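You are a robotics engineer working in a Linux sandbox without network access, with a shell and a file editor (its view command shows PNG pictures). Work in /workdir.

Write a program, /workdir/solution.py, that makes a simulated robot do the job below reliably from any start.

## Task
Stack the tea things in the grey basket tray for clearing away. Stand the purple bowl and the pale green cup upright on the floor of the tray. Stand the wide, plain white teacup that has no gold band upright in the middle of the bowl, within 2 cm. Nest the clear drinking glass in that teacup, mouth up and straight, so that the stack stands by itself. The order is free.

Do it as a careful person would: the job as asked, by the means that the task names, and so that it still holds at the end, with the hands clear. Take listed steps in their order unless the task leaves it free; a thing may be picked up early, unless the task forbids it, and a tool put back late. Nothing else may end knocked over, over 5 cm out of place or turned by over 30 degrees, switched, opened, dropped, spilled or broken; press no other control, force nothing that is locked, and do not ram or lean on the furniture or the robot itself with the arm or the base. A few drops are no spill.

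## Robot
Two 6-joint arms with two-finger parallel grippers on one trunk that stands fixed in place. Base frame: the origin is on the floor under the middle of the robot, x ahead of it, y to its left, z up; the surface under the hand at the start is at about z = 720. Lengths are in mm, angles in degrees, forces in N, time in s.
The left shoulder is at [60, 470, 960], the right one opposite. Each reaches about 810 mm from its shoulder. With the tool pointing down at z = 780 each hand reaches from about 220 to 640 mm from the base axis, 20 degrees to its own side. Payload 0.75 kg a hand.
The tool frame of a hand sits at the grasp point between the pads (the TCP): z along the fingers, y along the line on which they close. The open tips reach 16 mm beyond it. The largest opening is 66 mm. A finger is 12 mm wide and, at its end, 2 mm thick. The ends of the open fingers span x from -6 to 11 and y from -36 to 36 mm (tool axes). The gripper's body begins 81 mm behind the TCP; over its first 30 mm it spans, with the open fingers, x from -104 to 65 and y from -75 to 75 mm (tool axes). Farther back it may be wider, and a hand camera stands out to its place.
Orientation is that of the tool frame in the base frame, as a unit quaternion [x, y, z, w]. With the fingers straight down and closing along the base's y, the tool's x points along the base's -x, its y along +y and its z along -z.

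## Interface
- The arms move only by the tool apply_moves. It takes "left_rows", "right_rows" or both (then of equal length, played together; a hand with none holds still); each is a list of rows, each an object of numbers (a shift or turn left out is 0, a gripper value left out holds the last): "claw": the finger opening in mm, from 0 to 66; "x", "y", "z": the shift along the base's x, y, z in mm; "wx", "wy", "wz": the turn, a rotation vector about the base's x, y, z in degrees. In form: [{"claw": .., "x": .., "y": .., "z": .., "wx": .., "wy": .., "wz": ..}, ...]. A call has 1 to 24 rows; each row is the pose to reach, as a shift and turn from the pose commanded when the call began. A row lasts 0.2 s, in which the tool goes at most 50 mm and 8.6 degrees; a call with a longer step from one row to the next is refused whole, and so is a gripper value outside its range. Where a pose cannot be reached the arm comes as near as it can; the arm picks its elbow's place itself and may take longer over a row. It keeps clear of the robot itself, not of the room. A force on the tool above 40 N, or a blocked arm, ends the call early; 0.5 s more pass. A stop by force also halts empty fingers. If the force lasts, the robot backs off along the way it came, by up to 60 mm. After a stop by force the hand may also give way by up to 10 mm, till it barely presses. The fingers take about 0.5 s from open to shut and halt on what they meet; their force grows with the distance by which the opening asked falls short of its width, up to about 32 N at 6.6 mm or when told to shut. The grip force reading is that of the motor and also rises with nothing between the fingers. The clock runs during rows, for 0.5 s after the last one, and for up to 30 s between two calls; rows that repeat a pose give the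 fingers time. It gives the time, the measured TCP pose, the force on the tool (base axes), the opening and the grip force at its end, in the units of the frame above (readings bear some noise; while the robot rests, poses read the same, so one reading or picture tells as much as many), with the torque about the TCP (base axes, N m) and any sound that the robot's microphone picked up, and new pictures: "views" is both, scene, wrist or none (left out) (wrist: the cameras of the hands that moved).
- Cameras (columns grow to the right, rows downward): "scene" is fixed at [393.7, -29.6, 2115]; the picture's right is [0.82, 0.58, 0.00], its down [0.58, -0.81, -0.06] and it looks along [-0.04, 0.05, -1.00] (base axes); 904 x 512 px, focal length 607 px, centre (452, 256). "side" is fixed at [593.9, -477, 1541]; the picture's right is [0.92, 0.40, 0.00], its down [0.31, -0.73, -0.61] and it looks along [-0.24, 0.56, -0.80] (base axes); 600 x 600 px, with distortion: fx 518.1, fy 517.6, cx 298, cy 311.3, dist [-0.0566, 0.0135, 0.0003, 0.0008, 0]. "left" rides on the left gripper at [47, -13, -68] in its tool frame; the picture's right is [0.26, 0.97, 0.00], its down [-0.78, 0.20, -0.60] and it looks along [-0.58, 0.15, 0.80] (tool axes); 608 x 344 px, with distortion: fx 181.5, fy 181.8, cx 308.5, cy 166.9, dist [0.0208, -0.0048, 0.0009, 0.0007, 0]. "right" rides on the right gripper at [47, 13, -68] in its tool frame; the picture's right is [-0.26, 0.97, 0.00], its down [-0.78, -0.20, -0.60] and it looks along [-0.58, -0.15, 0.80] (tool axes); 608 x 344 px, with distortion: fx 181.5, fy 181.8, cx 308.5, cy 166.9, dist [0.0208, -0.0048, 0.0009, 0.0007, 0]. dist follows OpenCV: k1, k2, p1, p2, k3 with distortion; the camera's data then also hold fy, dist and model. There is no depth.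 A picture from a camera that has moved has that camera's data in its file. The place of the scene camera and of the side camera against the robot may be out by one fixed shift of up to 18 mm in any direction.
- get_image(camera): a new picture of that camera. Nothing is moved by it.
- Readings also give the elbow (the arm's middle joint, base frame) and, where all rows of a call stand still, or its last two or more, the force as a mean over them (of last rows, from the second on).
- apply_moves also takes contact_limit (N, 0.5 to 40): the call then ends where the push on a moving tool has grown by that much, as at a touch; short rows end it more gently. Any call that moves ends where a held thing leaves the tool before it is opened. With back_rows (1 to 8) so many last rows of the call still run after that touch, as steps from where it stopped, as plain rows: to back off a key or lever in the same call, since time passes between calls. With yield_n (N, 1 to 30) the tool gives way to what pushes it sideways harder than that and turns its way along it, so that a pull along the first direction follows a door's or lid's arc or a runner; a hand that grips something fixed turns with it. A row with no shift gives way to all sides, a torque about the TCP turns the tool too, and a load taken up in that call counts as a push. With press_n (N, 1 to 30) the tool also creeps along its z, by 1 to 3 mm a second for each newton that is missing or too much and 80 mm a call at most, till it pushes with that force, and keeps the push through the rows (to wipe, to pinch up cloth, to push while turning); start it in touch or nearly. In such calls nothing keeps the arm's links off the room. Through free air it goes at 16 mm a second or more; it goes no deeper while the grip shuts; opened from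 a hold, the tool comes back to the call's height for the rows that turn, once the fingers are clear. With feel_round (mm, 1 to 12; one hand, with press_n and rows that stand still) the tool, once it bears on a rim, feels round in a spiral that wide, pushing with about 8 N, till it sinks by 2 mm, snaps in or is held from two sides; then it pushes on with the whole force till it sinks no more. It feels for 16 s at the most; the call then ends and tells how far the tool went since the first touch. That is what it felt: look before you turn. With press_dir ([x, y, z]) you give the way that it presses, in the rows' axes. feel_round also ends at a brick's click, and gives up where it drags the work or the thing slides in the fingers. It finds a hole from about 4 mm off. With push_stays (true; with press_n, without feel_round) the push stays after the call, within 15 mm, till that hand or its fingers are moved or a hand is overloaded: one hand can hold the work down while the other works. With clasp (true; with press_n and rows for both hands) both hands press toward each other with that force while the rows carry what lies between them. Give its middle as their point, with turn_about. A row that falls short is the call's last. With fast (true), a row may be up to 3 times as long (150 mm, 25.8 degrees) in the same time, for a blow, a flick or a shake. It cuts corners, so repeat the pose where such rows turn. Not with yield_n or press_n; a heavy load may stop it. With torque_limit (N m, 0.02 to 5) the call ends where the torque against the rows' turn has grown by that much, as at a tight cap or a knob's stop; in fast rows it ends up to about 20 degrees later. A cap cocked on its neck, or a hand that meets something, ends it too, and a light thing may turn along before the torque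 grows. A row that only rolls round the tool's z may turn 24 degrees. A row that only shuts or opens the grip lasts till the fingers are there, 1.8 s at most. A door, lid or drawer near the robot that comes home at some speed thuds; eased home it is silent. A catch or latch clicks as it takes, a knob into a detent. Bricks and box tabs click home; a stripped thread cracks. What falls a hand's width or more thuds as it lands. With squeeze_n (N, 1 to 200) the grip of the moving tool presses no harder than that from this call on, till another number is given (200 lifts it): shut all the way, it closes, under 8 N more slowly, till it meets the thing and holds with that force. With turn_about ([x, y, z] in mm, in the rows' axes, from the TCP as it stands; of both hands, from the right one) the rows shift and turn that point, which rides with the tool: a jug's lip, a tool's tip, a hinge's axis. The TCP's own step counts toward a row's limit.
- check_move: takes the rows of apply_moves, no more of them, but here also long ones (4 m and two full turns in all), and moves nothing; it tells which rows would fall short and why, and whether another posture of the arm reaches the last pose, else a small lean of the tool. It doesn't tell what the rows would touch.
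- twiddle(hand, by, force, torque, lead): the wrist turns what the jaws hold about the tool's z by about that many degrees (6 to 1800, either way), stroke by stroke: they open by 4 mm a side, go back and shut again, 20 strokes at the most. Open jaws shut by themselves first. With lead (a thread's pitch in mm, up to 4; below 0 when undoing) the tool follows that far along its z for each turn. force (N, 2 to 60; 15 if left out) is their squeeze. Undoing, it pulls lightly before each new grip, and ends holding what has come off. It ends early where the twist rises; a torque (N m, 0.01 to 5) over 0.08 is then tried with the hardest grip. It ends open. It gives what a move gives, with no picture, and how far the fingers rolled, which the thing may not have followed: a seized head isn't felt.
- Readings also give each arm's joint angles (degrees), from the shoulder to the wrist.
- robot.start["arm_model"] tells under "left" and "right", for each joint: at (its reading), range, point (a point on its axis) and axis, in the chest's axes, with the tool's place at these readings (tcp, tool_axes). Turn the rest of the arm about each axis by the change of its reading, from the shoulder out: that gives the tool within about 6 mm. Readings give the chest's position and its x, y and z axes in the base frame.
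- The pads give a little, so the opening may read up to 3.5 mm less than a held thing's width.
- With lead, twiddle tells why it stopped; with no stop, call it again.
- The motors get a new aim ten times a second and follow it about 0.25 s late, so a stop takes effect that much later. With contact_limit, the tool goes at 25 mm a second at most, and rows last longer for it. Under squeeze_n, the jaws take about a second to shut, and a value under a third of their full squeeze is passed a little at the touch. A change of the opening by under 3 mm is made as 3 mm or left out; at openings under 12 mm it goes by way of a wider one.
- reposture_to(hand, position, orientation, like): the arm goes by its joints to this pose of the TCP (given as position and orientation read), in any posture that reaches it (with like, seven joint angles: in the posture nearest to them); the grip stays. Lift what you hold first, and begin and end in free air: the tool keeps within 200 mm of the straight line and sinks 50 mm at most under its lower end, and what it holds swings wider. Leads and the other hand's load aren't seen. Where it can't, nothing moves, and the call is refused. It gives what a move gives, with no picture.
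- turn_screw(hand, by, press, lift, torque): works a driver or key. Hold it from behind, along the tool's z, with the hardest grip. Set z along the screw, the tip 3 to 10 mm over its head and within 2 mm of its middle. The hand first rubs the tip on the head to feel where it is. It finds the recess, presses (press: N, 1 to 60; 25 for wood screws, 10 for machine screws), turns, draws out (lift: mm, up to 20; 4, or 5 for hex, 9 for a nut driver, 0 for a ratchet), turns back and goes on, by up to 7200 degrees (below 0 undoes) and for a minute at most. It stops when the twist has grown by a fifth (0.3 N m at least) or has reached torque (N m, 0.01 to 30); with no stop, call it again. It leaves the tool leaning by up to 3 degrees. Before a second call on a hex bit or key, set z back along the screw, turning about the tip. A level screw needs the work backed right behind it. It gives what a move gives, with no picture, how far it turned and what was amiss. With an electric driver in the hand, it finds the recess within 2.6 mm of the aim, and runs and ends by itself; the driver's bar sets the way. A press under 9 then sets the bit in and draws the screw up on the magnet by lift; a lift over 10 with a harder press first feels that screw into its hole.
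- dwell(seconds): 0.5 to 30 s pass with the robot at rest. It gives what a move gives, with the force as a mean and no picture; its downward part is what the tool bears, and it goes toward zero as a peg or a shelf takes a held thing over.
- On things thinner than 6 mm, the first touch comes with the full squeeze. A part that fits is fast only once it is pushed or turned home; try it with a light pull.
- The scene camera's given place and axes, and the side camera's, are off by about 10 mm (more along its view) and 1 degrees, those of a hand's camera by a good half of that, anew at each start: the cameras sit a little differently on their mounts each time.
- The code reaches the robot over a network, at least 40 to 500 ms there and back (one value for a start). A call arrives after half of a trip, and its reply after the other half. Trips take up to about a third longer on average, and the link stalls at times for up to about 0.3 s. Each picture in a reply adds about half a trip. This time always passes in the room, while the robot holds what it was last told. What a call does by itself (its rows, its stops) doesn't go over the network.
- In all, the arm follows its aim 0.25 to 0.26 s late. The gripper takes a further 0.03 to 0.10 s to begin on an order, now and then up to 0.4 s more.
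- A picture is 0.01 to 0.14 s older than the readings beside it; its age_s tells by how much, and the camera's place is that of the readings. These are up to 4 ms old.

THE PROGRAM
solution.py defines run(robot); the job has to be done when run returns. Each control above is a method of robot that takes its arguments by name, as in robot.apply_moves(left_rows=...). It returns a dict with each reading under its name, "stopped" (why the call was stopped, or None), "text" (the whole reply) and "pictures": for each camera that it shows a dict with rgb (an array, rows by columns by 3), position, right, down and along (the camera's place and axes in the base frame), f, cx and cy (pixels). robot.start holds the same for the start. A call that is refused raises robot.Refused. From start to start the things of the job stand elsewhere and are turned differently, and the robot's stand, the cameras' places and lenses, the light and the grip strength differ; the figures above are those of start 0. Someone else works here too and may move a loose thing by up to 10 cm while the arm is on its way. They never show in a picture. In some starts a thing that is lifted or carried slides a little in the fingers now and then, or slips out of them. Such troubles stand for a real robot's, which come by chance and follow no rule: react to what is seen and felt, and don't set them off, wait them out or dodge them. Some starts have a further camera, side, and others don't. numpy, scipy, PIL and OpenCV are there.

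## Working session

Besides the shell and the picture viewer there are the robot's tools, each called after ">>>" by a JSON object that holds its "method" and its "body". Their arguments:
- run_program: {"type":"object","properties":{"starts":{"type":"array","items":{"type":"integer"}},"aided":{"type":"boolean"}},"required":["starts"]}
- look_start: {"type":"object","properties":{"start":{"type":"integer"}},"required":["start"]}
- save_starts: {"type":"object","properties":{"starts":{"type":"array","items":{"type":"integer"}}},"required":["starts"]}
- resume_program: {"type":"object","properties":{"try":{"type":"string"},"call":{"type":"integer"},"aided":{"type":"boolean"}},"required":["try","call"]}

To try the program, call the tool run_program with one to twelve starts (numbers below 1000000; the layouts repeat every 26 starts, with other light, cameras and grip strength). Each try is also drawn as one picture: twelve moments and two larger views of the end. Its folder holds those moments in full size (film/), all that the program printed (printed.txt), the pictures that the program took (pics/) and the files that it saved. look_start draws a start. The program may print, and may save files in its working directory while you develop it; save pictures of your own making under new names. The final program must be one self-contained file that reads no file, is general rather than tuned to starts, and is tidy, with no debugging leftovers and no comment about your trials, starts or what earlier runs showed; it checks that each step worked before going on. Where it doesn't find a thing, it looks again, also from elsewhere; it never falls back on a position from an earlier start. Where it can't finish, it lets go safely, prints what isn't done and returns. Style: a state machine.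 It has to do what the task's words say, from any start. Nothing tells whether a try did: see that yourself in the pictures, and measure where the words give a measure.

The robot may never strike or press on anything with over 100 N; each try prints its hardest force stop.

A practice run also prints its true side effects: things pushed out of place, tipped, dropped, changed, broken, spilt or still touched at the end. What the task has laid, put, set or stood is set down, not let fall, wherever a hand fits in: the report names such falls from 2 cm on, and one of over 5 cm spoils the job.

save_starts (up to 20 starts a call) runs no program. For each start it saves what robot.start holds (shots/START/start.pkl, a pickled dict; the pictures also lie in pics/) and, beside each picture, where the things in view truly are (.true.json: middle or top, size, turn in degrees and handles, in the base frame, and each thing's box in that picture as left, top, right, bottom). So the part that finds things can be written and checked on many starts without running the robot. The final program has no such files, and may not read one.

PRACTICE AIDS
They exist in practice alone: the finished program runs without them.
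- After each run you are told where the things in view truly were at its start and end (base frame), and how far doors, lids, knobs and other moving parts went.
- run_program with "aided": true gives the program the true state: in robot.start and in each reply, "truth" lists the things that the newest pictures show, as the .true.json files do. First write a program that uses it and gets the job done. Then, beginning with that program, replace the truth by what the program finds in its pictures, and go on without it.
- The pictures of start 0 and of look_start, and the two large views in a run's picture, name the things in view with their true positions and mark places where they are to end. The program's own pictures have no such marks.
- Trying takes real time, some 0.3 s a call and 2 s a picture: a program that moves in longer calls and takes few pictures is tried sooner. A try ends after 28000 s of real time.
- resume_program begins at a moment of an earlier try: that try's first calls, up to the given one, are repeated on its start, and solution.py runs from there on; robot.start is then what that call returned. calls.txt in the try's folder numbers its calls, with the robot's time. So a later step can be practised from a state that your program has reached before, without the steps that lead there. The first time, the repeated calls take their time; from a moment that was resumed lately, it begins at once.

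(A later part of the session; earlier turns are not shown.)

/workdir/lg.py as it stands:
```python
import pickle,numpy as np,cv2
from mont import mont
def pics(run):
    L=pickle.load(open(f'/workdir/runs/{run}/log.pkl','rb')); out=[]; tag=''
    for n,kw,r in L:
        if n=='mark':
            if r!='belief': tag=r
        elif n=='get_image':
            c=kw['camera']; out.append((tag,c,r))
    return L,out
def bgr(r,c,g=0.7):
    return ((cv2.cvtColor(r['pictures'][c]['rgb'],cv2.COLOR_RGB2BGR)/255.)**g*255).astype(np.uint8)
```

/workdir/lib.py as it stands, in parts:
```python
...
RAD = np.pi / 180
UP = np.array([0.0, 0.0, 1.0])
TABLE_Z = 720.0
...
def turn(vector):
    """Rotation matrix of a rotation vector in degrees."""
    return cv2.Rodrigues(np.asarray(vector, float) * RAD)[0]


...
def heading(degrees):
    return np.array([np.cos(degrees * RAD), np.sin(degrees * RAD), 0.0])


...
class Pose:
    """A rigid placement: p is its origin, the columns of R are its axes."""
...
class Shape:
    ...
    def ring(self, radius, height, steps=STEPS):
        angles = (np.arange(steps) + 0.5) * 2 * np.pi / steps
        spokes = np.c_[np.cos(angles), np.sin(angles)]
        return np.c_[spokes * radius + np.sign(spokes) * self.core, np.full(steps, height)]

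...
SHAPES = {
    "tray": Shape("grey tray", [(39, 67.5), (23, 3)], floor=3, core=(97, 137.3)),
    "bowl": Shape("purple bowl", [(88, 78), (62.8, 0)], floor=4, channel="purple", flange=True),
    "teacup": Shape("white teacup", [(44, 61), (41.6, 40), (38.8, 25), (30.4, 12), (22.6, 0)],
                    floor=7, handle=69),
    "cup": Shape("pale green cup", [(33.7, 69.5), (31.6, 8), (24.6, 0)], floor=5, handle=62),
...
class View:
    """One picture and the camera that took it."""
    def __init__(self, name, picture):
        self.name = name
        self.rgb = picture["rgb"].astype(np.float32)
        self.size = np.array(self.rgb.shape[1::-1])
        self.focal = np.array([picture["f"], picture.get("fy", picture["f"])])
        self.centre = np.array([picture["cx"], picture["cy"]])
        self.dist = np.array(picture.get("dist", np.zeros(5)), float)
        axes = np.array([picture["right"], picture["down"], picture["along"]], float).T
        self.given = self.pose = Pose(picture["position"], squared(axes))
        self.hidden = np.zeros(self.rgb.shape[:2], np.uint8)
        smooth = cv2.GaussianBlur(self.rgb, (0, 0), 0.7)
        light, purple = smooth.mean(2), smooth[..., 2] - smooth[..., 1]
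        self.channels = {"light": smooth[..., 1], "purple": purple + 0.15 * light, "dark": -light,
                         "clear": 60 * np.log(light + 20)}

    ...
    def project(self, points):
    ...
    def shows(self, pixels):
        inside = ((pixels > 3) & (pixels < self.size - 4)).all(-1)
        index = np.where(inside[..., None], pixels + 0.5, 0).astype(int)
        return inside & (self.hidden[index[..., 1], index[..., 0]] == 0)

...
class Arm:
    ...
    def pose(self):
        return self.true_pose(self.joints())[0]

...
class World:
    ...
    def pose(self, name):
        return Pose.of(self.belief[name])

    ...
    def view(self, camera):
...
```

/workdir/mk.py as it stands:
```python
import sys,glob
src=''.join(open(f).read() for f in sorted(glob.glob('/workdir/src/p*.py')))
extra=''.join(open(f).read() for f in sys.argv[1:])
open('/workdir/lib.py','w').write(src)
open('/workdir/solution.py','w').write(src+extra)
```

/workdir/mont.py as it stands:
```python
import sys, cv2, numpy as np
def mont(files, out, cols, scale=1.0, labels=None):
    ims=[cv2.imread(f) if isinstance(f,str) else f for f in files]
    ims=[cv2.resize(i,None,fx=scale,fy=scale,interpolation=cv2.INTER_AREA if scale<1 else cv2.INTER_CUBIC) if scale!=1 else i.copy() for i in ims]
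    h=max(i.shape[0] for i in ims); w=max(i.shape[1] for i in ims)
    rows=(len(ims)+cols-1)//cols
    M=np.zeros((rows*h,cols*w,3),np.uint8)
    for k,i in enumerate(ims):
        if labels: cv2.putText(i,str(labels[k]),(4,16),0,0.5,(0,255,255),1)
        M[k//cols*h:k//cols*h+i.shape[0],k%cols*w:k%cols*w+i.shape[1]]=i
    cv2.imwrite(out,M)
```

```bash
cd /workdir && cat > src/p4_scan.py <<'EOF'


# ---------------------------------------------------------- table-wide scan

PITCH = 2.5
GRID = np.stack(np.meshgrid(np.arange(120, 860, PITCH), np.arange(-620, 620, PITCH), indexing="ij"), -1)


def plan_edges(view, z):
    """A picture laid flat on the level z: its edges as doubled angles, and where it shows anything."""
    pixels = view.project(np.dstack([GRID, np.full(GRID.shape[:2], z)])).astype(np.float32)
    plan = cv2.remap(view.logarithm, pixels, None, cv2.INTER_LINEAR)
    slope = np.gradient(plan, axis=0) + 1j * np.gradient(plan, axis=1)
    field = (slope ** 2).mean(2) / ((np.abs(slope) ** 2).mean(2) + 0.04 ** 2)
    shown = view.shows(pixels)
    return field * shown, shown.astype(np.float32)


def rim_stencil(shape, yaw):
    """The edges that a vessel's rim should make in such a plan."""
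    cells = int((np.linalg.norm(shape.core) + shape.radius) / PITCH) + 3
    steps = np.arange(-cells, cells + 1) * PITCH
    own = (steps[:, None] + 1j * steps) * np.exp(-1j * yaw * RAD)
    spoke = (own.real - np.clip(own.real, -shape.core[0], shape.core[0])
             + 1j * (own.imag - np.clip(own.imag, -shape.core[1], shape.core[1])))
    weight = np.exp(-0.5 * ((np.abs(spoke) - shape.radius + 1) / 1.8) ** 2)
    return weight / weight.sum() * np.exp(2j * (np.angle(spoke) + yaw * RAD))


def scan(views, shape, count):
    """The likeliest places of a vessel's rim over the whole table, as (score, pose)."""
    plans = [plan_edges(view, TABLE_Z + shape.height) for view in views]
    field, shown = (sum(part) for part in zip(*plans))
    yaws = np.arange(0, 180, 3) if shape.core.any() else [0]
    scores = []
    for yaw in yaws:
        stencil = rim_stencil(shape, yaw)
        real, imag, seen = (cv2.filter2D(image.astype(np.float32), -1, part, borderType=cv2.BORDER_CONSTANT)
                            for image, part in ((field.real, stencil.real), (field.imag, stencil.imag),
                                                (shown, np.abs(stencil))))
        scores.append((real + imag) / (seen + 0.3))
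    best, turned = np.max(scores, 0), np.argmax(scores, 0)
    peaks = np.argwhere((best == maximum_filter(best, 13)) & (best > 0.05))
    peaks = sorted(map(tuple, peaks), key=lambda cell: -best[cell])[:count]
    return [(best[cell], Pose(np.r_[GRID[cell], TABLE_Z], turn(UP * yaws[turned[cell]]))) for cell in peaks]
EOF
git mv src/p4_arm.py src/p5_arm.py 2>/dev/null || { mv src/p5_world.py src/p6_world.py; mv src/p4_arm.py src/p5_arm.py; }
python3 - <<'EOF'
import re
s=open('/workdir/src/p3_vision.py').read()
s=s.replace('''        light, purple = smooth''','''        self.logarithm = np.log(smooth + 15)
        light, purple = smooth''')
open('/workdir/src/p3_vision.py','w').write(s)
EOF
python3 mk.py
cat > shot.py <<'EOF'
from lib import *
import json,pickle,glob
np.set_printoptions(precision=2, suppress=True, linewidth=200)
KEY={'purple plastic bowl':'bowl','teacup':'teacup','gold-banded cup':'cup','drinking glass':'glass','grey basket tray':'tray'}
def tpose(k,o):
    off={'teacup':12.5,'cup':14.5}.get(k,0)
    return Pose(np.r_[o['centre'][:2],o['foot_top_z'][0]]-off*heading(o['yaw']),turn(UP*o['yaw']))
def shot(s):
    d=pickle.load(open(f'/workdir/shots/{s}/start.pkl','rb')); T={}
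    for c in d['pictures']:
        for o in json.load(open(f'/workdir/shots/{s}/pics/000_{c}.true.json'))['things']:
            k=KEY.get(o['name'])
            if k and 'centre' in o:
                if k=='cup' and o['centre'][0]>680: T['mug']=tpose(k,o)
                else: T[k]=tpose(k,o)
    return d,T
ALL=sorted(int(p.split('/')[-1]) for p in glob.glob('/workdir/shots/*'))
EOF
cat > t7.py <<'EOF'
from shot import *
import time,sys
for s in ALL[:int(sys.argv[1])]:
    d,T=shot(s); line='%3d'%s
    for cam in ('scene','side'):
        if cam not in d['pictures']: line+=' no side'; continue
        v=View(cam,d['pictures'][cam]); line+=' |'
        for k in SHAPES:
            t=time.time(); c=scan([v],SHAPES[k],8)
            if k not in T: line+=' %s ?'%k; continue
            e=[np.linalg.norm(p.p-T[k].p) for _,p in c]; i=[j for j in range(len(e)) if e[j]<50]
            o=[c[j][0] for j in range(len(e)) if e[j]>=50]+[0]
            line+=' %s %s/%.2f'%(k[:2],'%d %.2f'%(i[0],c[i[0]][0]) if i else '- ----',o[0])
    print(line)
EOF
time python3 t7.py 53
```

```text
  0 | tr 0 0.56/0.34 bo 0 0.70/0.23 te 0 0.67/0.44 cu 1 0.54/0.65 gl 2 0.43/0.61 | tr 0 0.65/0.37 bo 0 0.67/0.23 te 0 0.63/0.43 cu 1 0.63/0.65 gl 2 0.48/0.61
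  1 | tr 0 0.61/0.34 bo 0 0.70/0.23 te 0 0.60/0.36 cu 0 0.61/0.40 gl 2 0.48/0.55 | tr 0 0.65/0.38 bo 0 0.67/0.24 te 0 0.63/0.36 cu 0 0.66/0.60 gl 5 0.30/0.65
  2 | tr 0 0.56/0.31 bo 0 0.62/0.26 te 0 0.66/0.37 cu 0 0.64/0.46 gl 2 0.49/0.60 | tr 0 0.63/0.37 bo 0 0.70/0.26 te 0 0.64/0.41 cu 1 0.66/0.66 gl 4 0.34/0.68
  3 | tr 0 0.53/0.29 bo 0 0.69/0.36 te 1 0.37/0.45 cu 4 0.31/0.64 gl - ----/0.55 | tr 0 0.66/0.40 bo 0 0.70/0.26 te 0 0.64/0.36 cu 0 0.65/0.50 gl 1 0.50/0.53
  4 | tr 0 0.54/0.34 bo 0 0.44/0.25 te 0 0.66/0.42 cu 1 0.59/0.63 gl 2 0.52/0.59 | tr 0 0.64/0.37 bo 0 0.62/0.22 te 0 0.63/0.42 cu 0 0.64/0.52 gl 2 0.44/0.56
  5 | tr 0 0.56/0.33 bo 0 0.52/0.25 te 0 0.59/0.44 cu 0 0.61/0.58 gl 3 0.33/0.57 | tr 0 0.55/0.35 bo 0 0.62/0.25 te 0 0.61/0.35 cu 1 0.64/0.64 gl 2 0.44/0.64
  6 | tr 0 0.65/0.38 bo 0 0.58/0.26 te 0 0.67/0.36 cu 0 0.61/0.44 gl 2 0.41/0.54 | tr 0 0.68/0.38 bo 0 0.71/0.27 te 0 0.64/0.42 cu 1 0.65/0.67 gl - ----/0.68
  7 | tr 0 0.59/0.36 bo 0 0.53/0.25 te 0 0.60/0.45 cu 0 0.59/0.57 gl 5 0.36/0.59 | tr 0 0.70/0.35 bo 0 0.72/0.22 te 0 0.66/0.40 cu 0 0.58/0.44 gl 0 0.51/0.48
  8 | tr 0 0.56/0.40 bo 0 0.52/0.23 te 0 0.65/0.47 cu 0 0.66/0.56 gl 2 0.50/0.64 | tr 0 0.62/0.34 bo 0 0.65/0.23 te 0 0.62/0.41 cu 1 0.65/0.65 gl 4 0.40/0.67
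  9 | tr 0 0.60/0.32 bo 0 0.61/0.30 te 0 0.65/0.40 cu 5 0.37/0.63 gl 3 0.41/0.56 | tr 0 0.68/0.37 bo 0 0.69/0.24 te 0 0.65/0.36 cu 0 0.63/0.41 gl 1 0.49/0.58
 10 | tr 0 0.55/0.39 bo 0 0.66/0.41 te 0 0.62/0.43 cu 1 0.59/0.61 gl 3 0.45/0.59 | tr 0 0.64/0.42 bo 0 0.66/0.21 te 0 0.62/0.40 cu 0 0.63/0.48 gl 2 0.42/0.52
 11 | tr 0 0.51/0.37 bo 0 0.66/0.24 te 0 0.66/0.42 cu 0 0.62/0.48 gl 3 0.45/0.58 | tr 0 0.59/0.37 bo 0 0.52/0.26 te 0 0.64/0.36 cu 1 0.65/0.66 gl 5 0.36/0.65
 12 | tr 0 0.47/0.36 bo 0 0.54/0.23 te 0 0.58/0.35 cu 0 0.64/0.62 gl 2 0.44/0.64 | tr 0 0.71/0.39 bo 0 0.72/0.25 te 0 0.65/0.33 cu 0 0.64/0.34 gl 2 0.39/0.44
 26 | tr 0 0.50/0.34 bo 0 0.69/0.23 te 0 0.66/0.36 cu 1 0.64/0.65 gl 1 0.53/0.60 | tr 0 0.68/0.39 bo 0 0.61/0.24 te 0 0.65/0.35 cu 0 0.66/0.44 gl 2 0.44/0.63
 27 | tr 0 0.59/0.32 bo 0 0.59/0.21 te 0 0.59/0.42 cu 1 0.55/0.59 gl - ----/0.60 | tr 0 0.52/0.30 bo 0 0.67/0.23 te 0 0.63/0.35 cu 1 0.64/0.66 gl 5 0.32/0.67
 28 | tr 0 0.59/0.33 bo 0 0.62/0.28 te 0 0.58/0.45 cu 0 0.60/0.59 gl 3 0.48/0.59 | tr 0 0.64/0.43 bo 0 0.65/0.23 te 0 0.60/0.36 cu 1 0.63/0.64 gl 3 0.33/0.55
 29 | tr 0 0.48/0.33 bo 0 0.47/0.25 te 0 0.65/0.37 cu 0 0.62/0.47 gl 2 0.44/0.61 | tr 0 0.53/0.32 bo 0 0.60/0.39 te 0 0.59/0.35 cu 0 0.64/0.45 gl 2 0.43/0.57
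 30 | tr 0 0.53/0.32 bo 0 0.57/0.29 te 0 0.65/0.36 cu 1 0.62/0.66 gl 2 0.54/0.59 | tr 0 0.60/0.40 bo 0 0.66/0.30 te 0 0.64/0.44 cu 0 0.62/0.61 gl 6 0.38/0.57
 31 | tr 0 0.54/0.32 bo 0 0.49/0.24 te 0 0.66/0.39 cu 0 0.64/0.63 gl 4 0.39/0.52 | tr 0 0.61/0.33 bo 0 0.67/0.23 te 0 0.65/0.41 cu 0 0.65/0.49 gl 3 0.39/0.63
 32 | tr 0 0.58/0.31 bo 0 0.58/0.36 te 0 0.66/0.42 cu 0 0.63/0.62 gl 4 0.40/0.59 | tr 0 0.61/0.42 bo 0 0.64/0.25 te 0 0.45/0.31 cu 0 0.65/0.65 gl - ----/0.51
 33 | tr 0 0.54/0.29 bo 0 0.47/0.27 te 0 0.65/0.40 cu 1 0.63/0.66 gl 1 0.49/0.58 | tr 0 0.64/0.33 bo 0 0.61/0.24 te 0 0.63/0.34 cu 0 0.64/0.39 gl 2 0.37/0.50
 34 | tr 0 0.49/0.36 bo 0 0.56/0.25 te 0 0.64/0.48 cu 0 0.65/0.56 gl 1 0.53/0.66 | tr 0 0.60/0.36 bo 0 0.71/0.26 te 0 0.64/0.36 cu 0 0.61/0.54 gl 2 0.39/0.49
 35 | tr 0 0.58/0.33 bo 0 0.62/0.27 te 0 0.59/0.39 cu 0 0.62/0.56 gl 6 0.33/0.58 | tr 0 0.66/0.37 bo 0 0.67/0.22 te 0 0.64/0.36 cu 0 0.64/0.63 gl 2 0.40/0.61
 36 | tr 0 0.51/0.31 bo 0 0.71/0.25 te 0 0.64/0.35 cu 0 0.61/0.47 gl 2 0.42/0.61 | tr 0 0.66/0.39 bo 0 0.65/0.22 te 0 0.65/0.39 cu 0 0.65/0.48 gl 3 0.38/0.60
 37 | tr 0 0.51/0.33 bo 0 0.57/0.28 te 0 0.66/0.38 cu 1 0.64/0.65 gl 2 0.46/0.57 | tr 0 0.65/0.37 bo 0 0.62/0.23 te 0 0.63/0.42 cu 1 0.65/0.67 gl 5 0.30/0.64
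 38 | tr 0 0.64/0.35 bo 0 0.53/0.41 te 0 0.58/0.43 cu 0 0.61/0.59 gl 6 0.36/0.62 | tr 0 0.71/0.39 bo 0 0.72/0.22 te 0 0.64/0.35 cu 0 0.63/0.35 gl 2 0.39/0.50
 52 | tr 0 0.54/0.35 bo 0 0.49/0.28 te 0 0.66/0.43 cu 1 0.59/0.63 gl 2 0.48/0.53 | tr 0 0.65/0.39 bo 0 0.67/0.22 te 0 0.62/0.43 cu 0 0.64/0.55 gl 2 0.48/0.58
 53 | tr 0 0.51/0.32 bo 0 0.65/0.26 te 0 0.65/0.43 cu 1 0.60/0.64 gl 2 0.54/0.60 | tr 0 0.65/0.36 bo 0 0.55/0.23 te 0 0.63/0.34 cu 0 0.64/0.55 gl 3 0.33/0.62
 54 | tr 0 0.58/0.35 bo 0 0.50/0.25 te 0 0.65/0.38 cu 0 0.67/0.66 gl 2 0.54/0.67 | tr 0 0.59/0.42 bo 0 0.58/0.28 te 0 0.61/0.50 cu 1 0.59/0.60 gl 5 0.35/0.50
 55 | tr 0 0.51/0.28 bo 0 0.39/0.26 te 0 0.64/0.42 cu 1 0.61/0.65 gl 1 0.53/0.58 | tr 0 0.64/0.33 bo 0 0.65/0.29 te 0 0.62/0.50 cu 0 0.62/0.59 gl 5 0.36/0.52
 56 | tr 0 0.49/0.36 bo 0 0.39/0.24 te 0 0.60/0.34 cu 0 0.58/0.44 gl 2 0.43/0.58 | tr 0 0.63/0.45 bo 0 0.66/0.23 te 0 0.63/0.37 cu 0 0.63/0.46 gl 3 0.39/0.60
 57 | tr 0 0.56/0.28 bo 0 0.70/0.28 te 0 0.65/0.38 cu 1 0.61/0.64 gl 1 0.50/0.55 | tr 0 0.59/0.33 bo 0 0.66/0.24 te 0 0.63/0.30 cu 1 0.64/0.65 gl 5 0.33/0.62
 58 | tr 0 0.64/0.37 bo 0 0.40/0.29 te 0 0.67/0.33 cu 0 0.64/0.49 gl 1 0.48/0.56 | tr 0 0.62/0.36 bo 0 0.57/0.31 te 0 0.60/0.39 cu 0 0.63/0.48 gl 3 0.43/0.59
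 59 | tr 0 0.55/0.32 bo 0 0.34/0.23 te 0 0.62/0.35 cu 0 0.62/0.45 gl 3 0.34/0.56 | tr 0 0.62/0.32 bo 0 0.35/0.25 te 0 0.61/0.38 cu 0 0.67/0.40 gl 1 0.45/0.57
 60 | tr 0 0.58/0.36 bo 0 0.54/0.24 te 0 0.66/0.36 cu 0 0.62/0.50 gl 2 0.47/0.49 | tr 0 0.63/0.42 bo 0 0.64/0.25 te 0 0.62/0.39 cu 0 0.63/0.51 gl 3 0.40/0.59
 61 | tr 0 0.53/0.32 bo 2 0.25/0.30 te 0 0.64/0.45 cu 1 0.63/0.65 gl 5 0.35/0.58 | tr 0 0.62/0.39 bo 0 0.60/0.30 te 0 0.59/0.37 cu 0 0.63/0.42 gl 2 0.45/0.56
 62 | tr 0 0.57/0.34 bo 0 0.52/0.25 te 0 0.67/0.44 cu 1 0.58/0.64 gl 0 0.53/0.51 | tr 0 0.61/0.37 bo 0 0.69/0.34 te 0 0.57/0.38 cu 0 0.63/0.43 gl 2 0.43/0.57
 63 | tr 0 0.51/0.28 bo 0 0.49/0.29 te 0 0.65/0.43 cu 1 0.56/0.62 gl 3 0.46/0.57 | tr 0 0.62/0.36 bo 0 0.64/0.23 te 0 0.62/0.36 cu 0 0.62/0.44 gl 0 0.53/0.50
 64 | tr 0 0.58/0.39 bo 0 0.73/0.23 te 0 0.67/0.40 cu 0 0.64/0.46 gl 1 0.50/0.57 | tr 0 0.61/0.36 bo 0 0.45/0.28 te 0 0.56/0.40 cu 0 0.66/0.44 gl 2 0.39/0.55
 78 | tr 0 0.60/0.40 bo 0 0.72/0.22 te 0 0.63/0.41 cu 3 0.40/0.62 gl - ----/0.60 | tr 0 0.64/0.36 bo 0 0.48/0.23 te 0 0.62/0.39 cu 0 0.66/0.60 gl 2 0.38/0.60
 79 | tr 0 0.64/0.38 bo 0 0.71/0.26 te 0 0.62/0.48 cu 0 0.62/0.54 gl 3 0.37/0.60 | tr 0 0.67/0.41 bo 0 0.70/0.24 te 0 0.62/0.38 cu 0 0.63/0.63 gl 3 0.41/0.55
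 80 | tr 0 0.50/0.29 bo 0 0.61/0.28 te 0 0.66/0.38 cu 1 0.63/0.63 gl 1 0.50/0.54 | tr 0 0.72/0.40 bo 0 0.73/0.22 te 0 0.64/0.36 cu 0 0.65/0.36 gl 2 0.38/0.61
 81 | tr 0 0.53/0.31 bo 0 0.51/0.29 te 0 0.62/0.37 cu 0 0.63/0.45 gl 2 0.41/0.55 | tr 0 0.60/0.37 bo 0 0.58/0.25 te 0 0.61/0.39 cu 0 0.62/0.60 gl 3 0.35/0.53
 82 | tr 0 0.48/0.30 bo 0 0.61/0.26 te 0 0.62/0.36 cu 0 0.61/0.44 gl 2 0.43/0.59 | tr 0 0.66/0.36 bo 0 0.71/0.23 te 0 0.64/0.43 cu 0 0.65/0.63 gl 3 0.44/0.66
 83 | tr 0 0.56/0.34 bo 0 0.55/0.26 te 0 0.66/0.40 cu 1 0.64/0.65 gl 2 0.51/0.59 | tr 0 0.53/0.32 bo 6 0.20/0.57 te - ----/0.62 cu 1 0.66/0.66 gl 3 0.43/0.69
 84 | tr 0 0.65/0.41 bo 0 0.68/0.26 te 0 0.62/0.32 cu 0 0.63/0.47 gl 1 0.52/0.55 | tr 0 0.50/0.28 bo 0 0.57/0.28 te 0 0.56/0.41 cu 0 0.63/0.59 gl 6 0.36/0.56
 85 | tr 0 0.49/0.35 bo 0 0.57/0.27 te 0 0.62/0.43 cu 0 0.63/0.63 gl 2 0.49/0.52 | tr 0 0.63/0.37 bo 0 0.65/0.22 te 0 0.61/0.32 cu 1 0.64/0.64 gl 6 0.33/0.55
 86 | tr 0 0.52/0.33 bo 0 0.57/0.30 te 0 0.66/0.38 cu 0 0.58/0.52 gl 2 0.45/0.49 | tr 0 0.65/0.37 bo 0 0.65/0.25 te 0 0.64/0.35 cu 0 0.65/0.38 gl 2 0.37/0.62
 87 | tr 0 0.66/0.35 bo 0 0.69/0.29 te 0 0.63/0.39 cu 0 0.63/0.58 gl 3 0.46/0.60 | tr 0 0.63/0.35 bo 0 0.53/0.22 te 0 0.66/0.40 cu 1 0.65/0.68 gl 3 0.41/0.65
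 88 | tr 0 0.56/0.34 bo 0 0.62/0.27 te 0 0.67/0.43 cu 2 0.54/0.62 gl 3 0.46/0.54 | tr 0 0.66/0.39 bo 0 0.61/0.23 te 0 0.63/0.35 cu 0 0.64/0.36 gl 2 0.39/0.46
 89 | tr 0 0.56/0.31 bo 0 0.63/0.30 te 0 0.60/0.42 cu 2 0.38/0.64 gl - ----/0.52 | tr 0 0.66/0.37 bo 0 0.63/0.24 te 0 0.63/0.42 cu 0 0.64/0.51 gl 3 0.35/0.59
 90 | tr 0 0.47/0.32 bo 0 0.59/0.28 te 0 0.61/0.42 cu 0 0.65/0.65 gl 2 0.50/0.61 | tr 0 0.68/0.40 bo 0 0.71/0.24 te 0 0.64/0.29 cu 1 0.68/0.68 gl 4 0.32/0.61
104 | tr 0 0.47/0.30 bo 0 0.56/0.29 te 0 0.64/0.43 cu 0 0.64/0.61 gl 3 0.41/0.61 | tr 0 0.60/0.39 bo 0 0.64/0.29 te 0 0.61/0.39 cu 0 0.58/0.42 gl 7 0.34/0.55
real	2m10.969s
user	2m8.121s
sys	0m3.385s
```

```bash
cd /workdir && cat > t8.py <<'EOF'
from shot import *
import time,sys
def colours(v,shape,pose):
    pts=np.vstack([shape.ring(shape.radius*f,shape.height,48) for f in np.linspace(.15,.97,10)])
    px=v.project(pose.out(pts)); px=px[v.shows(px)]
    if len(px)<50: return None
    i=(px+.5).astype(int); return v.rgb[i[:,1],i[:,0]]
out=[]
for s in ALL:
    d,T=shot(s)
    for cam in ('scene','side'):
        v=View(cam,d['pictures'][cam]); tr=scan([v],SHAPES['tray'],1)[0][1]
        g=np.stack(np.meshgrid(np.linspace(-90,90,12),np.linspace(-130,130,16),[3.]),-1).reshape(-1,3)
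        px=v.project(tr.out(g)); px=px[v.shows(px)].astype(int); c=v.rgb[px[:,1],px[:,0]]; ref=np.median(c[c.sum(1)>=np.median(c.sum(1))],0)
        off=tr.p-T['tray'].p
        for k in ('bowl','teacup','cup','glass'):
            for sc,p in scan([v],SHAPES[k],8):
                c=colours(v,SHAPES[k],p)
                if c is None: continue
                lab='-'
                for n,q in T.items():
                    if n!='tray' and np.linalg.norm((p.p-off-q.p)[:2])<(15 if n==k else 45): lab=n
                out.append((s,cam,k,lab,sc,p.p-off,c,ref))
pickle.dump(out,open('cands.pkl','wb'))
EOF
time python3 t8.py; cat > t9.py <<'EOF'
from shot import *
out=pickle.load(open('cands.pkl','rb'))
def feat(c,ref):
    l=np.log(c+5)-np.log(ref+5); m=l.mean(1); o=np.argsort(m); n=len(o)
    hi=np.median(l[o[int(.45*n):int(.9*n)]],0)
    return np.r_[np.median(m),hi.mean(),hi[1]-(hi[0]+hi[2])/2,hi[2]-hi[1]]
import collections
G=collections.defaultdict(list)
for s,cam,k,lab,sc,p,c,ref in out:
    G[k,lab,cam].append(np.r_[sc,feat(c,ref)])
for key in sorted(G):
    a=np.array(G[key])
    if len(a)>3: print('%-26s'%' '.join(key),'%3d'%len(a),'  '.join('%5.2f %5.2f %5.2f |'%tuple(np.percentile(a[:,j],[0,50,100])) for j in range(a.shape[1])))
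EOF
python3 t9.py
```

```text
bowl - scene               315  0.18  0.22  0.52 |  -1.91 -0.56  0.47 |  -1.51 -0.31  0.53 |  -0.67 -0.01  0.38 |  -0.42  0.00  1.04 |
bowl - side                335  0.16  0.21  0.67 |  -1.86 -0.40  0.56 |  -1.74 -0.23  0.57 |  -0.78 -0.00  0.17 |  -0.31  0.00  1.20 |
bowl bowl scene             51  0.25  0.58  0.73 |  -0.95 -0.67 -0.52 |  -0.87 -0.57 -0.45 |  -0.69 -0.65 -0.17 |   0.27  1.02  1.07 |
bowl bowl side              43  0.35  0.64  0.73 |  -1.11 -0.77 -0.44 |  -0.93 -0.64 -0.37 |  -0.78 -0.74 -0.58 |   0.94  1.13  1.21 |
bowl cup scene               5  0.20  0.20  0.21 |  -0.45 -0.30 -0.28 |  -0.34 -0.18 -0.12 |   0.09  0.12  0.12 |  -0.23 -0.22 -0.20 |
bowl teacup scene           10  0.20  0.21  0.26 |  -1.17 -0.98 -0.84 |  -1.02 -0.35 -0.24 |  -0.03 -0.00  0.03 |  -0.08 -0.06 -0.02 |
bowl teacup side             6  0.19  0.22  0.25 |  -1.10 -0.85 -0.74 |  -0.35 -0.28 -0.23 |   0.00  0.02  0.04 |  -0.10 -0.08 -0.05 |
cup - scene                246  0.25  0.32  0.66 |  -2.58 -0.45  0.54 |  -2.38 -0.27  0.55 |  -0.87 -0.02  0.12 |  -0.28  0.03  1.33 |
cup - side                 262  0.27  0.32  0.68 |  -2.63 -0.53  0.54 |  -2.41 -0.45  0.54 |  -0.87 -0.00  0.55 |  -1.14  0.00  1.34 |
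cup bowl side               16  0.27  0.30  0.39 |  -1.42 -0.71 -0.19 |  -1.30 -0.65 -0.13 |  -0.90 -0.75 -0.22 |   0.41  1.13  1.38 |
cup cup scene               53  0.31  0.62  0.67 |  -0.72 -0.38  0.44 |  -0.49 -0.23  0.67 |  -0.02  0.08  0.10 |  -0.23 -0.11 -0.04 |
cup cup side                51  0.58  0.64  0.68 |  -0.58 -0.44  0.20 |  -0.36 -0.25  0.26 |   0.06  0.09  0.11 |  -0.16 -0.13 -0.07 |
cup glass scene             51  0.28  0.46  0.61 |  -1.04 -0.67 -0.12 |  -1.01 -0.58 -0.03 |  -0.05 -0.01  0.10 |  -0.21 -0.02  0.05 |
cup glass side              28  0.27  0.36  0.50 |  -1.24 -0.87 -0.08 |  -1.08 -0.80 -0.04 |  -0.03 -0.01  0.01 |  -0.09 -0.02  0.06 |
cup teacup scene            53  0.28  0.41  0.54 |  -0.46 -0.29  0.13 |  -0.41 -0.18  0.17 |  -0.03  0.01  0.02 |  -0.08 -0.03  0.03 |
cup teacup side             53  0.26  0.36  0.49 |  -0.46 -0.19  0.14 |  -0.41 -0.08  0.19 |  -0.02  0.02  0.04 |  -0.12 -0.05  0.02 |
glass - scene              248  0.26  0.33  0.61 |  -2.58 -0.43  0.57 |  -2.47 -0.20  0.57 |  -0.65 -0.02  0.40 |  -0.35  0.03  1.01 |
glass - side               293  0.26  0.33  0.68 |  -2.00 -0.45  0.59 |  -1.91 -0.36  0.59 |  -0.90 -0.01  0.56 |  -1.18  0.01  1.36 |
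glass bowl scene             6  0.28  0.30  0.36 |  -1.11 -0.79 -0.54 |  -1.04 -0.73 -0.52 |  -0.85 -0.64 -0.55 |   0.86  1.02  1.31 |
glass cup scene             54  0.35  0.55  0.67 |  -0.74 -0.40  0.35 |  -0.45 -0.24  0.65 |  -0.01  0.07  0.11 |  -0.24 -0.11 -0.02 |
glass cup side              49  0.34  0.59  0.69 |  -0.60 -0.47  0.01 |  -0.42 -0.26  0.14 |   0.06  0.09  0.11 |  -0.16 -0.13 -0.08 |
glass glass scene           48  0.33  0.46  0.54 |  -1.04 -0.69 -0.14 |  -1.00 -0.58 -0.04 |  -0.05 -0.01  0.11 |  -0.21 -0.01  0.05 |
glass glass side            49  0.30  0.39  0.53 |  -1.49 -0.97 -0.11 |  -1.31 -0.88 -0.05 |  -0.03 -0.01  0.03 |  -0.08 -0.03  0.05 |
glass teacup scene          53  0.28  0.48  0.62 |  -0.43 -0.25  0.08 |  -0.35 -0.09  0.18 |  -0.02  0.00  0.02 |  -0.06 -0.03  0.03 |
glass teacup side           23  0.35  0.42  0.51 |  -0.43 -0.18  0.04 |  -0.38 -0.06  0.09 |   0.00  0.02  0.04 |  -0.10 -0.05 -0.03 |
teacup - scene             266  0.26  0.33  0.48 |  -2.32  0.28  0.59 |  -2.03  0.29  0.59 |  -0.73 -0.02  0.13 |  -0.29  0.02  1.13 |
teacup - side              270  0.25  0.32  0.62 |  -2.60 -0.39  0.60 |  -2.24 -0.19  0.61 |  -0.87  0.00  0.23 |  -0.57 -0.00  1.34 |
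teacup bowl scene           26  0.27  0.30  0.38 |  -1.08 -0.56 -0.47 |  -0.96 -0.52 -0.42 |  -0.68 -0.64 -0.56 |   0.89  0.99  1.05 |
teacup bowl side            31  0.26  0.30  0.38 |  -1.38 -0.90 -0.32 |  -1.25 -0.76 -0.19 |  -0.89 -0.70 -0.29 |   0.50  1.08  1.35 |
teacup cup scene            47  0.28  0.35  0.43 |  -0.86 -0.47  0.27 |  -0.48 -0.32  0.56 |  -0.02  0.07  0.10 |  -0.21 -0.12 -0.03 |
teacup cup side             53  0.26  0.33  0.44 |  -0.66 -0.58  0.14 |  -0.52 -0.40  0.22 |   0.05  0.08  0.10 |  -0.16 -0.12 -0.06 |
teacup glass scene          20  0.28  0.31  0.39 |  -1.04 -0.62 -0.37 |  -1.00 -0.52 -0.29 |  -0.03 -0.01  0.06 |  -0.15 -0.02  0.02 |
teacup glass side            9  0.25  0.31  0.40 |  -1.21 -0.80 -0.14 |  -1.09 -0.73 -0.07 |  -0.02 -0.01  0.01 |  -0.08  0.00  0.06 |
teacup teacup scene         53  0.37  0.65  0.67 |  -0.41 -0.16  0.16 |  -0.17  0.03  0.23 |  -0.03  0.00  0.02 |  -0.05 -0.02  0.03 |
teacup teacup side          52  0.45  0.63  0.66 |  -0.41 -0.04  0.24 |  -0.30  0.06  0.32 |  -0.00  0.01  0.04 |  -0.09 -0.04 -0.00 |
real	2m32.064s
user	2m25.371s
sys	0m3.688s
```

```bash
cd /workdir && cat >> t9.py <<'EOF'
print()
for cam0 in ('scene','side'):
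    a=np.array([np.r_[sc,feat(c,ref),p[:2]] for s,cam,k,lab,sc,p,c,ref in out if k=='cup' and lab=='-' and sc>.5 and cam==cam0])
    print(len(a)); print(np.percentile(a,[0,5,50,95,100],axis=0))
for s,cam,k,lab,sc,p,c,ref in out:
    f=feat(c,ref)
    if k=='cup' and lab=='cup' and f[2]<.05: print('cup',s,cam,'%.2f'%sc,f)
    if k=='glass' and lab=='glass' and f[0]>-.45: print('glass',s,cam,'%.2f'%sc,f)
print('false glasses')
C=collections.defaultdict(list)
for s,cam,k,lab,sc,p,c,ref in out:
    f=feat(c,ref)
    if k=='glass' and lab=='-' and sc>.33 and f[0]<-.3 and abs(f[2])<.15: C[cam,int(p[0]//60*60),int(p[1]//60*60)].append(np.r_[sc,f[0]])
for k in sorted(C): print(k,len(C[k]),np.max(C[k],0),np.min(C[k],0))
EOF
python3 t9.py | tail -n +32
```

```text
teacup glass scene          20  0.28  0.31  0.39 |  -1.04 -0.62 -0.37 |  -1.00 -0.52 -0.29 |  -0.03 -0.01  0.06 |  -0.15 -0.02  0.02 |
teacup glass side            9  0.25  0.31  0.40 |  -1.21 -0.80 -0.14 |  -1.09 -0.73 -0.07 |  -0.02 -0.01  0.01 |  -0.08  0.00  0.06 |
teacup teacup scene         53  0.37  0.65  0.67 |  -0.41 -0.16  0.16 |  -0.17  0.03  0.23 |  -0.03  0.00  0.02 |  -0.05 -0.02  0.03 |
teacup teacup side          52  0.45  0.63  0.66 |  -0.41 -0.04  0.24 |  -0.30  0.06  0.32 |  -0.00  0.01  0.04 |  -0.09 -0.04 -0.00 |

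62
[[   0.5    -0.71   -0.33   -0.05   -0.14  432.5  -275.  ]
 [   0.52   -0.51   -0.29   -0.05   -0.03  721.2  -257.85]
 [   0.59   -0.26    0.03   -0.03    0.03  749.   -204.25]
 [   0.65    0.04    0.23    0.03    0.08  760.48 -186.55]
 [   0.66    0.14    0.26    0.07    0.09  762.5  -176.  ]]
32
[[   0.51   -0.46   -0.28   -0.03   -0.14  428.5  -308.  ]
 [   0.51   -0.44   -0.19   -0.03   -0.04  605.1  -256.35]
 [   0.63   -0.26   -0.03   -0.01    0.02  750.5  -200.  ]
 [   0.67    0.26    0.31    0.02    0.03  758.4  -194.28]
 [   0.68    0.3     0.34    0.08    0.04  762.5  -193.5 ]]
cup 0 scene 0.54 [ 0.44  0.67 -0.   -0.07]
glass 3 side 0.50 [-0.11 -0.05 -0.01  0.05]
glass 4 scene 0.52 [-0.37 -0.28  0.07 -0.16]
cup 26 scene 0.64 [-0.41 -0.26  0.04 -0.07]
glass 30 scene 0.54 [-0.44 -0.36  0.07 -0.15]
glass 31 scene 0.39 [-0.14 -0.04  0.11 -0.21]
cup 35 scene 0.62 [-0.45 -0.09  0.05 -0.05]
cup 38 scene 0.61 [-0.59 -0.12  0.05 -0.04]
cup 53 scene 0.60 [ 0.29  0.51  0.03 -0.1 ]
glass 55 scene 0.53 [-0.4  -0.35  0.06 -0.14]
cup 62 scene 0.58 [ 0.4   0.48 -0.02 -0.06]
glass 63 side 0.53 [-0.18 -0.08 -0.01  0.05]
cup 78 scene 0.40 [-0.67 -0.4   0.05 -0.05]
cup 88 scene 0.54 [ 0.22  0.56  0.03 -0.08]
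false glasses
('scene', 60, -480) 1 [ 0.35 -1.11] [ 0.35 -1.11]
('scene', 60, 420) 1 [ 0.33 -1.08] [ 0.33 -1.08]
('scene', 180, 180) 1 [ 0.35 -1.44] [ 0.35 -1.44]
('scene', 240, 60) 1 [ 0.34 -0.82] [ 0.34 -0.82]
('scene', 300, -300) 1 [ 0.44 -0.82] [ 0.44 -0.82]
('scene', 300, 0) 1 [ 0.34 -0.77] [ 0.34 -0.77]
('scene', 300, 60) 1 [ 0.33 -0.94] [ 0.33 -0.94]
('scene', 300, 600) 1 [ 0.34 -1.16] [ 0.34 -1.16]
('scene', 360, -120) 1 [ 0.35 -1.04] [ 0.35 -1.04]
('scene', 360, -60) 2 [ 0.35 -0.94] [ 0.33 -1.03]
('scene', 360, 0) 1 [ 0.35 -0.3 ] [ 0.35 -0.3 ]
('scene', 420, -300) 1 [ 0.35 -1.07] [ 0.35 -1.07]
('scene', 420, -240) 2 [ 0.47 -0.46] [ 0.36 -0.55]
('scene', 420, -120) 2 [ 0.33 -0.91] [ 0.33 -0.99]
('scene', 420, 540) 1 [ 0.34 -0.88] [ 0.34 -0.88]
('scene', 600, -360) 2 [ 0.34 -1.46] [ 0.33 -2.12]
('scene', 660, -540) 1 [ 0.33 -0.77] [ 0.33 -0.77]
('scene', 660, -480) 1 [ 0.33 -0.77] [ 0.33 -0.77]
('scene', 660, -360) 1 [ 0.34 -1.28] [ 0.34 -1.28]
('scene', 660, -300) 1 [ 0.47 -0.33] [ 0.47 -0.33]
('scene', 660, -240) 1 [ 0.49 -0.32] [ 0.49 -0.32]
('scene', 720, -660) 1 [ 0.4  -1.39] [ 0.4  -1.39]
('scene', 720, -600) 2 [ 0.37 -1.23] [ 0.35 -1.41]
('scene', 720, -300) 2 [ 0.61 -0.31] [ 0.61 -0.47]
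('scene', 720, -240) 14 [ 0.59 -0.32] [ 0.46 -0.52]
('scene', 720, -180) 2 [ 0.54 -0.43] [ 0.52 -0.48]
('scene', 780, -600) 5 [ 0.42 -1.15] [ 0.33 -1.34]
('side', 60, -480) 1 [ 0.34 -1.  ] [ 0.34 -1.  ]
('side', 240, -180) 1 [ 0.35 -1.92] [ 0.35 -1.92]
('side', 240, -120) 1 [ 0.33 -0.63] [ 0.33 -0.63]
('side', 240, -60) 1 [ 0.35 -0.64] [ 0.35 -0.64]
('side', 240, 60) 2 [ 0.36 -0.9 ] [ 0.33 -0.9 ]
('side', 240, 360) 1 [ 0.4  -1.57] [ 0.4  -1.57]
('side', 300, -600) 1 [ 0.34 -1.68] [ 0.34 -1.68]
('side', 300, -360) 1 [ 0.34 -1.34] [ 0.34 -1.34]
('side', 300, -300) 2 [ 0.43 -0.74] [ 0.33 -1.85]
('side', 300, -180) 3 [ 0.34 -0.61] [ 0.33 -0.72]
('side', 300, -120) 2 [ 0.35 -0.52] [ 0.33 -0.65]
('side', 300, 0) 3 [ 0.35 -0.79] [ 0.33 -0.94]
('side', 300, 60) 2 [ 0.34 -0.87] [ 0.33 -0.95]
('side', 300, 360) 1 [ 0.42 -1.63] [ 0.42 -1.63]
('side', 360, 540) 1 [ 0.35 -1.72] [ 0.35 -1.72]
('side', 420, -300) 2 [ 0.41 -0.54] [ 0.35 -0.61]
('side', 420, 540) 1 [ 0.44 -0.94] [ 0.44 -0.94]
('side', 480, -300) 1 [ 0.33 -0.54] [ 0.33 -0.54]
('side', 540, 180) 4 [ 0.46 -0.32] [ 0.39 -0.45]
('side', 540, 240) 1 [ 0.52 -0.38] [ 0.52 -0.38]
('side', 600, -120) 1 [ 0.35 -0.54] [ 0.35 -0.54]
('side', 720, -300) 8 [ 0.63 -0.32] [ 0.36 -0.5 ]
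('side', 720, -240) 11 [ 0.68 -0.31] [ 0.39 -0.48]
('side', 840, -420) 1 [ 0.39 -1.04] [ 0.39 -1.04]
```

```bash
cd /workdir && python3 -c "
import pickle,numpy as np
from lg import *
L=pickle.load(open('runs/003_start3/log.pkl','rb'))
ims=[];lab=[]
for i,(t,h,r) in enumerate(L):
    if h in ('left','right') and h in r.get('pictures',{}):
        print(i,t,h,r[h+'_grip_width'],np.round(r[h+'_position']),end=' ; ')
        if h=='left': ims.append(bgr(r,h)); lab.append(i)
mont(ims,'v/a.png',4,0.6,lab)
"
```

```text
3 park right 65.9 [ 268. -450. 1021.] ; 4 rnd left 65.9 [404.  97. 971.] ; 5 rnd left 65.9 [303.  30. 924.] ; 6 rnd left 65.9 [306.  63. 922.] ; 7 rnd left 65.9 [400. 168. 989.] ; 8 rnd left 65.9 [ 321.   31. 1020.] ; 9 rnd left 65.9 [342.  77. 944.] ; 10 rnd left 65.9 [353.  70. 965.] ; 11 rnd left 65.9 [340. 249. 997.] ; 12 rnd left 65.9 [ 311.  208. 1001.] ; 13 rnd left 65.9 [429. 113. 988.] ; 14 rnd left 65.9 [370. 139. 980.] ; 15 rnd left 65.9 [473.  85. 982.] ; 16 tray left 65.9 [403.  61. 899.] ; 17 claw45 left 44.9 [399.  59. 897.] ; 18 claw25 left 25.0 [398.  59. 894.] ; 19 claw10 left 10.1 [399.  60. 894.] ; 21 purple plastic bowl left 65.5 [360. 278. 885.] ; 22 purple plastic bowl left 65.5 [427. 319. 870.] ; 23 purple plastic bowl left 65.5 [343. 387. 872.] ; 24 purple plastic bowl left 65.5 [339. 169. 879.] ; 26 teacup left 65.5 [540. 229. 876.] ; 27 teacup left 65.5 [559. 266. 876.] ; 28 teacup left 65.5 [520. 339. 861.] ; 29 teacup left 65.5 [524. 121. 888.] ; 32 rnd right 65.9 [ 397.  -99. 1013.] ; 33 rnd right 65.9 [ 455. -145.  951.] ; 34 rnd right 65.9 [ 345. -232.  959.] ; 35 rnd right 65.9 [ 442. -149.  983.] ; 36 rnd right 65.9 [356. -46. 942.] ; 37 rnd right 65.9 [ 357. -238.  965.] ; 39 rnd right 65.9 [ 307. -195.  937.] ; 41 rnd right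 65.9 [421. -92. 924.] ; 42 rnd right 65.9 [ 306. -169.  948.] ; 43 rnd right 65.9 [ 389. -208.  958.] ; 44 rnd right 65.9 [ 354. -250.  917.] ; 45 rnd right 65.9 [ 389. -195.  929.] ; 46 tray right 65.9 [403. -61. 898.] ; 47 claw45 right 44.9 [400. -61. 888.] ; 48 claw25 right 25.0 [398. -59. 893.] ; 49 claw10 right 10.1 [399. -59. 899.] ; 51 drinking glass right 65.5 [ 341. -238.  887.] ; 52 drinking glass right 65.5 [ 405. -280.  870.] ; 53 drinking glass right 65.5 [ 322. -351.  872.] ; 54 drinking glass right 65.5 [ 320. -133.  878.] ; 56 gold-banded cup right 65.5 [ 454. -253.  882.] ; 57 gold-banded cup right 65.5 [ 527. -292.  873.] ; 58 gold-banded cup right 65.5 [ 436. -365.  866.] ; 59 gold-banded cup right 65.5 [ 436. -147.  885.] ; 
```

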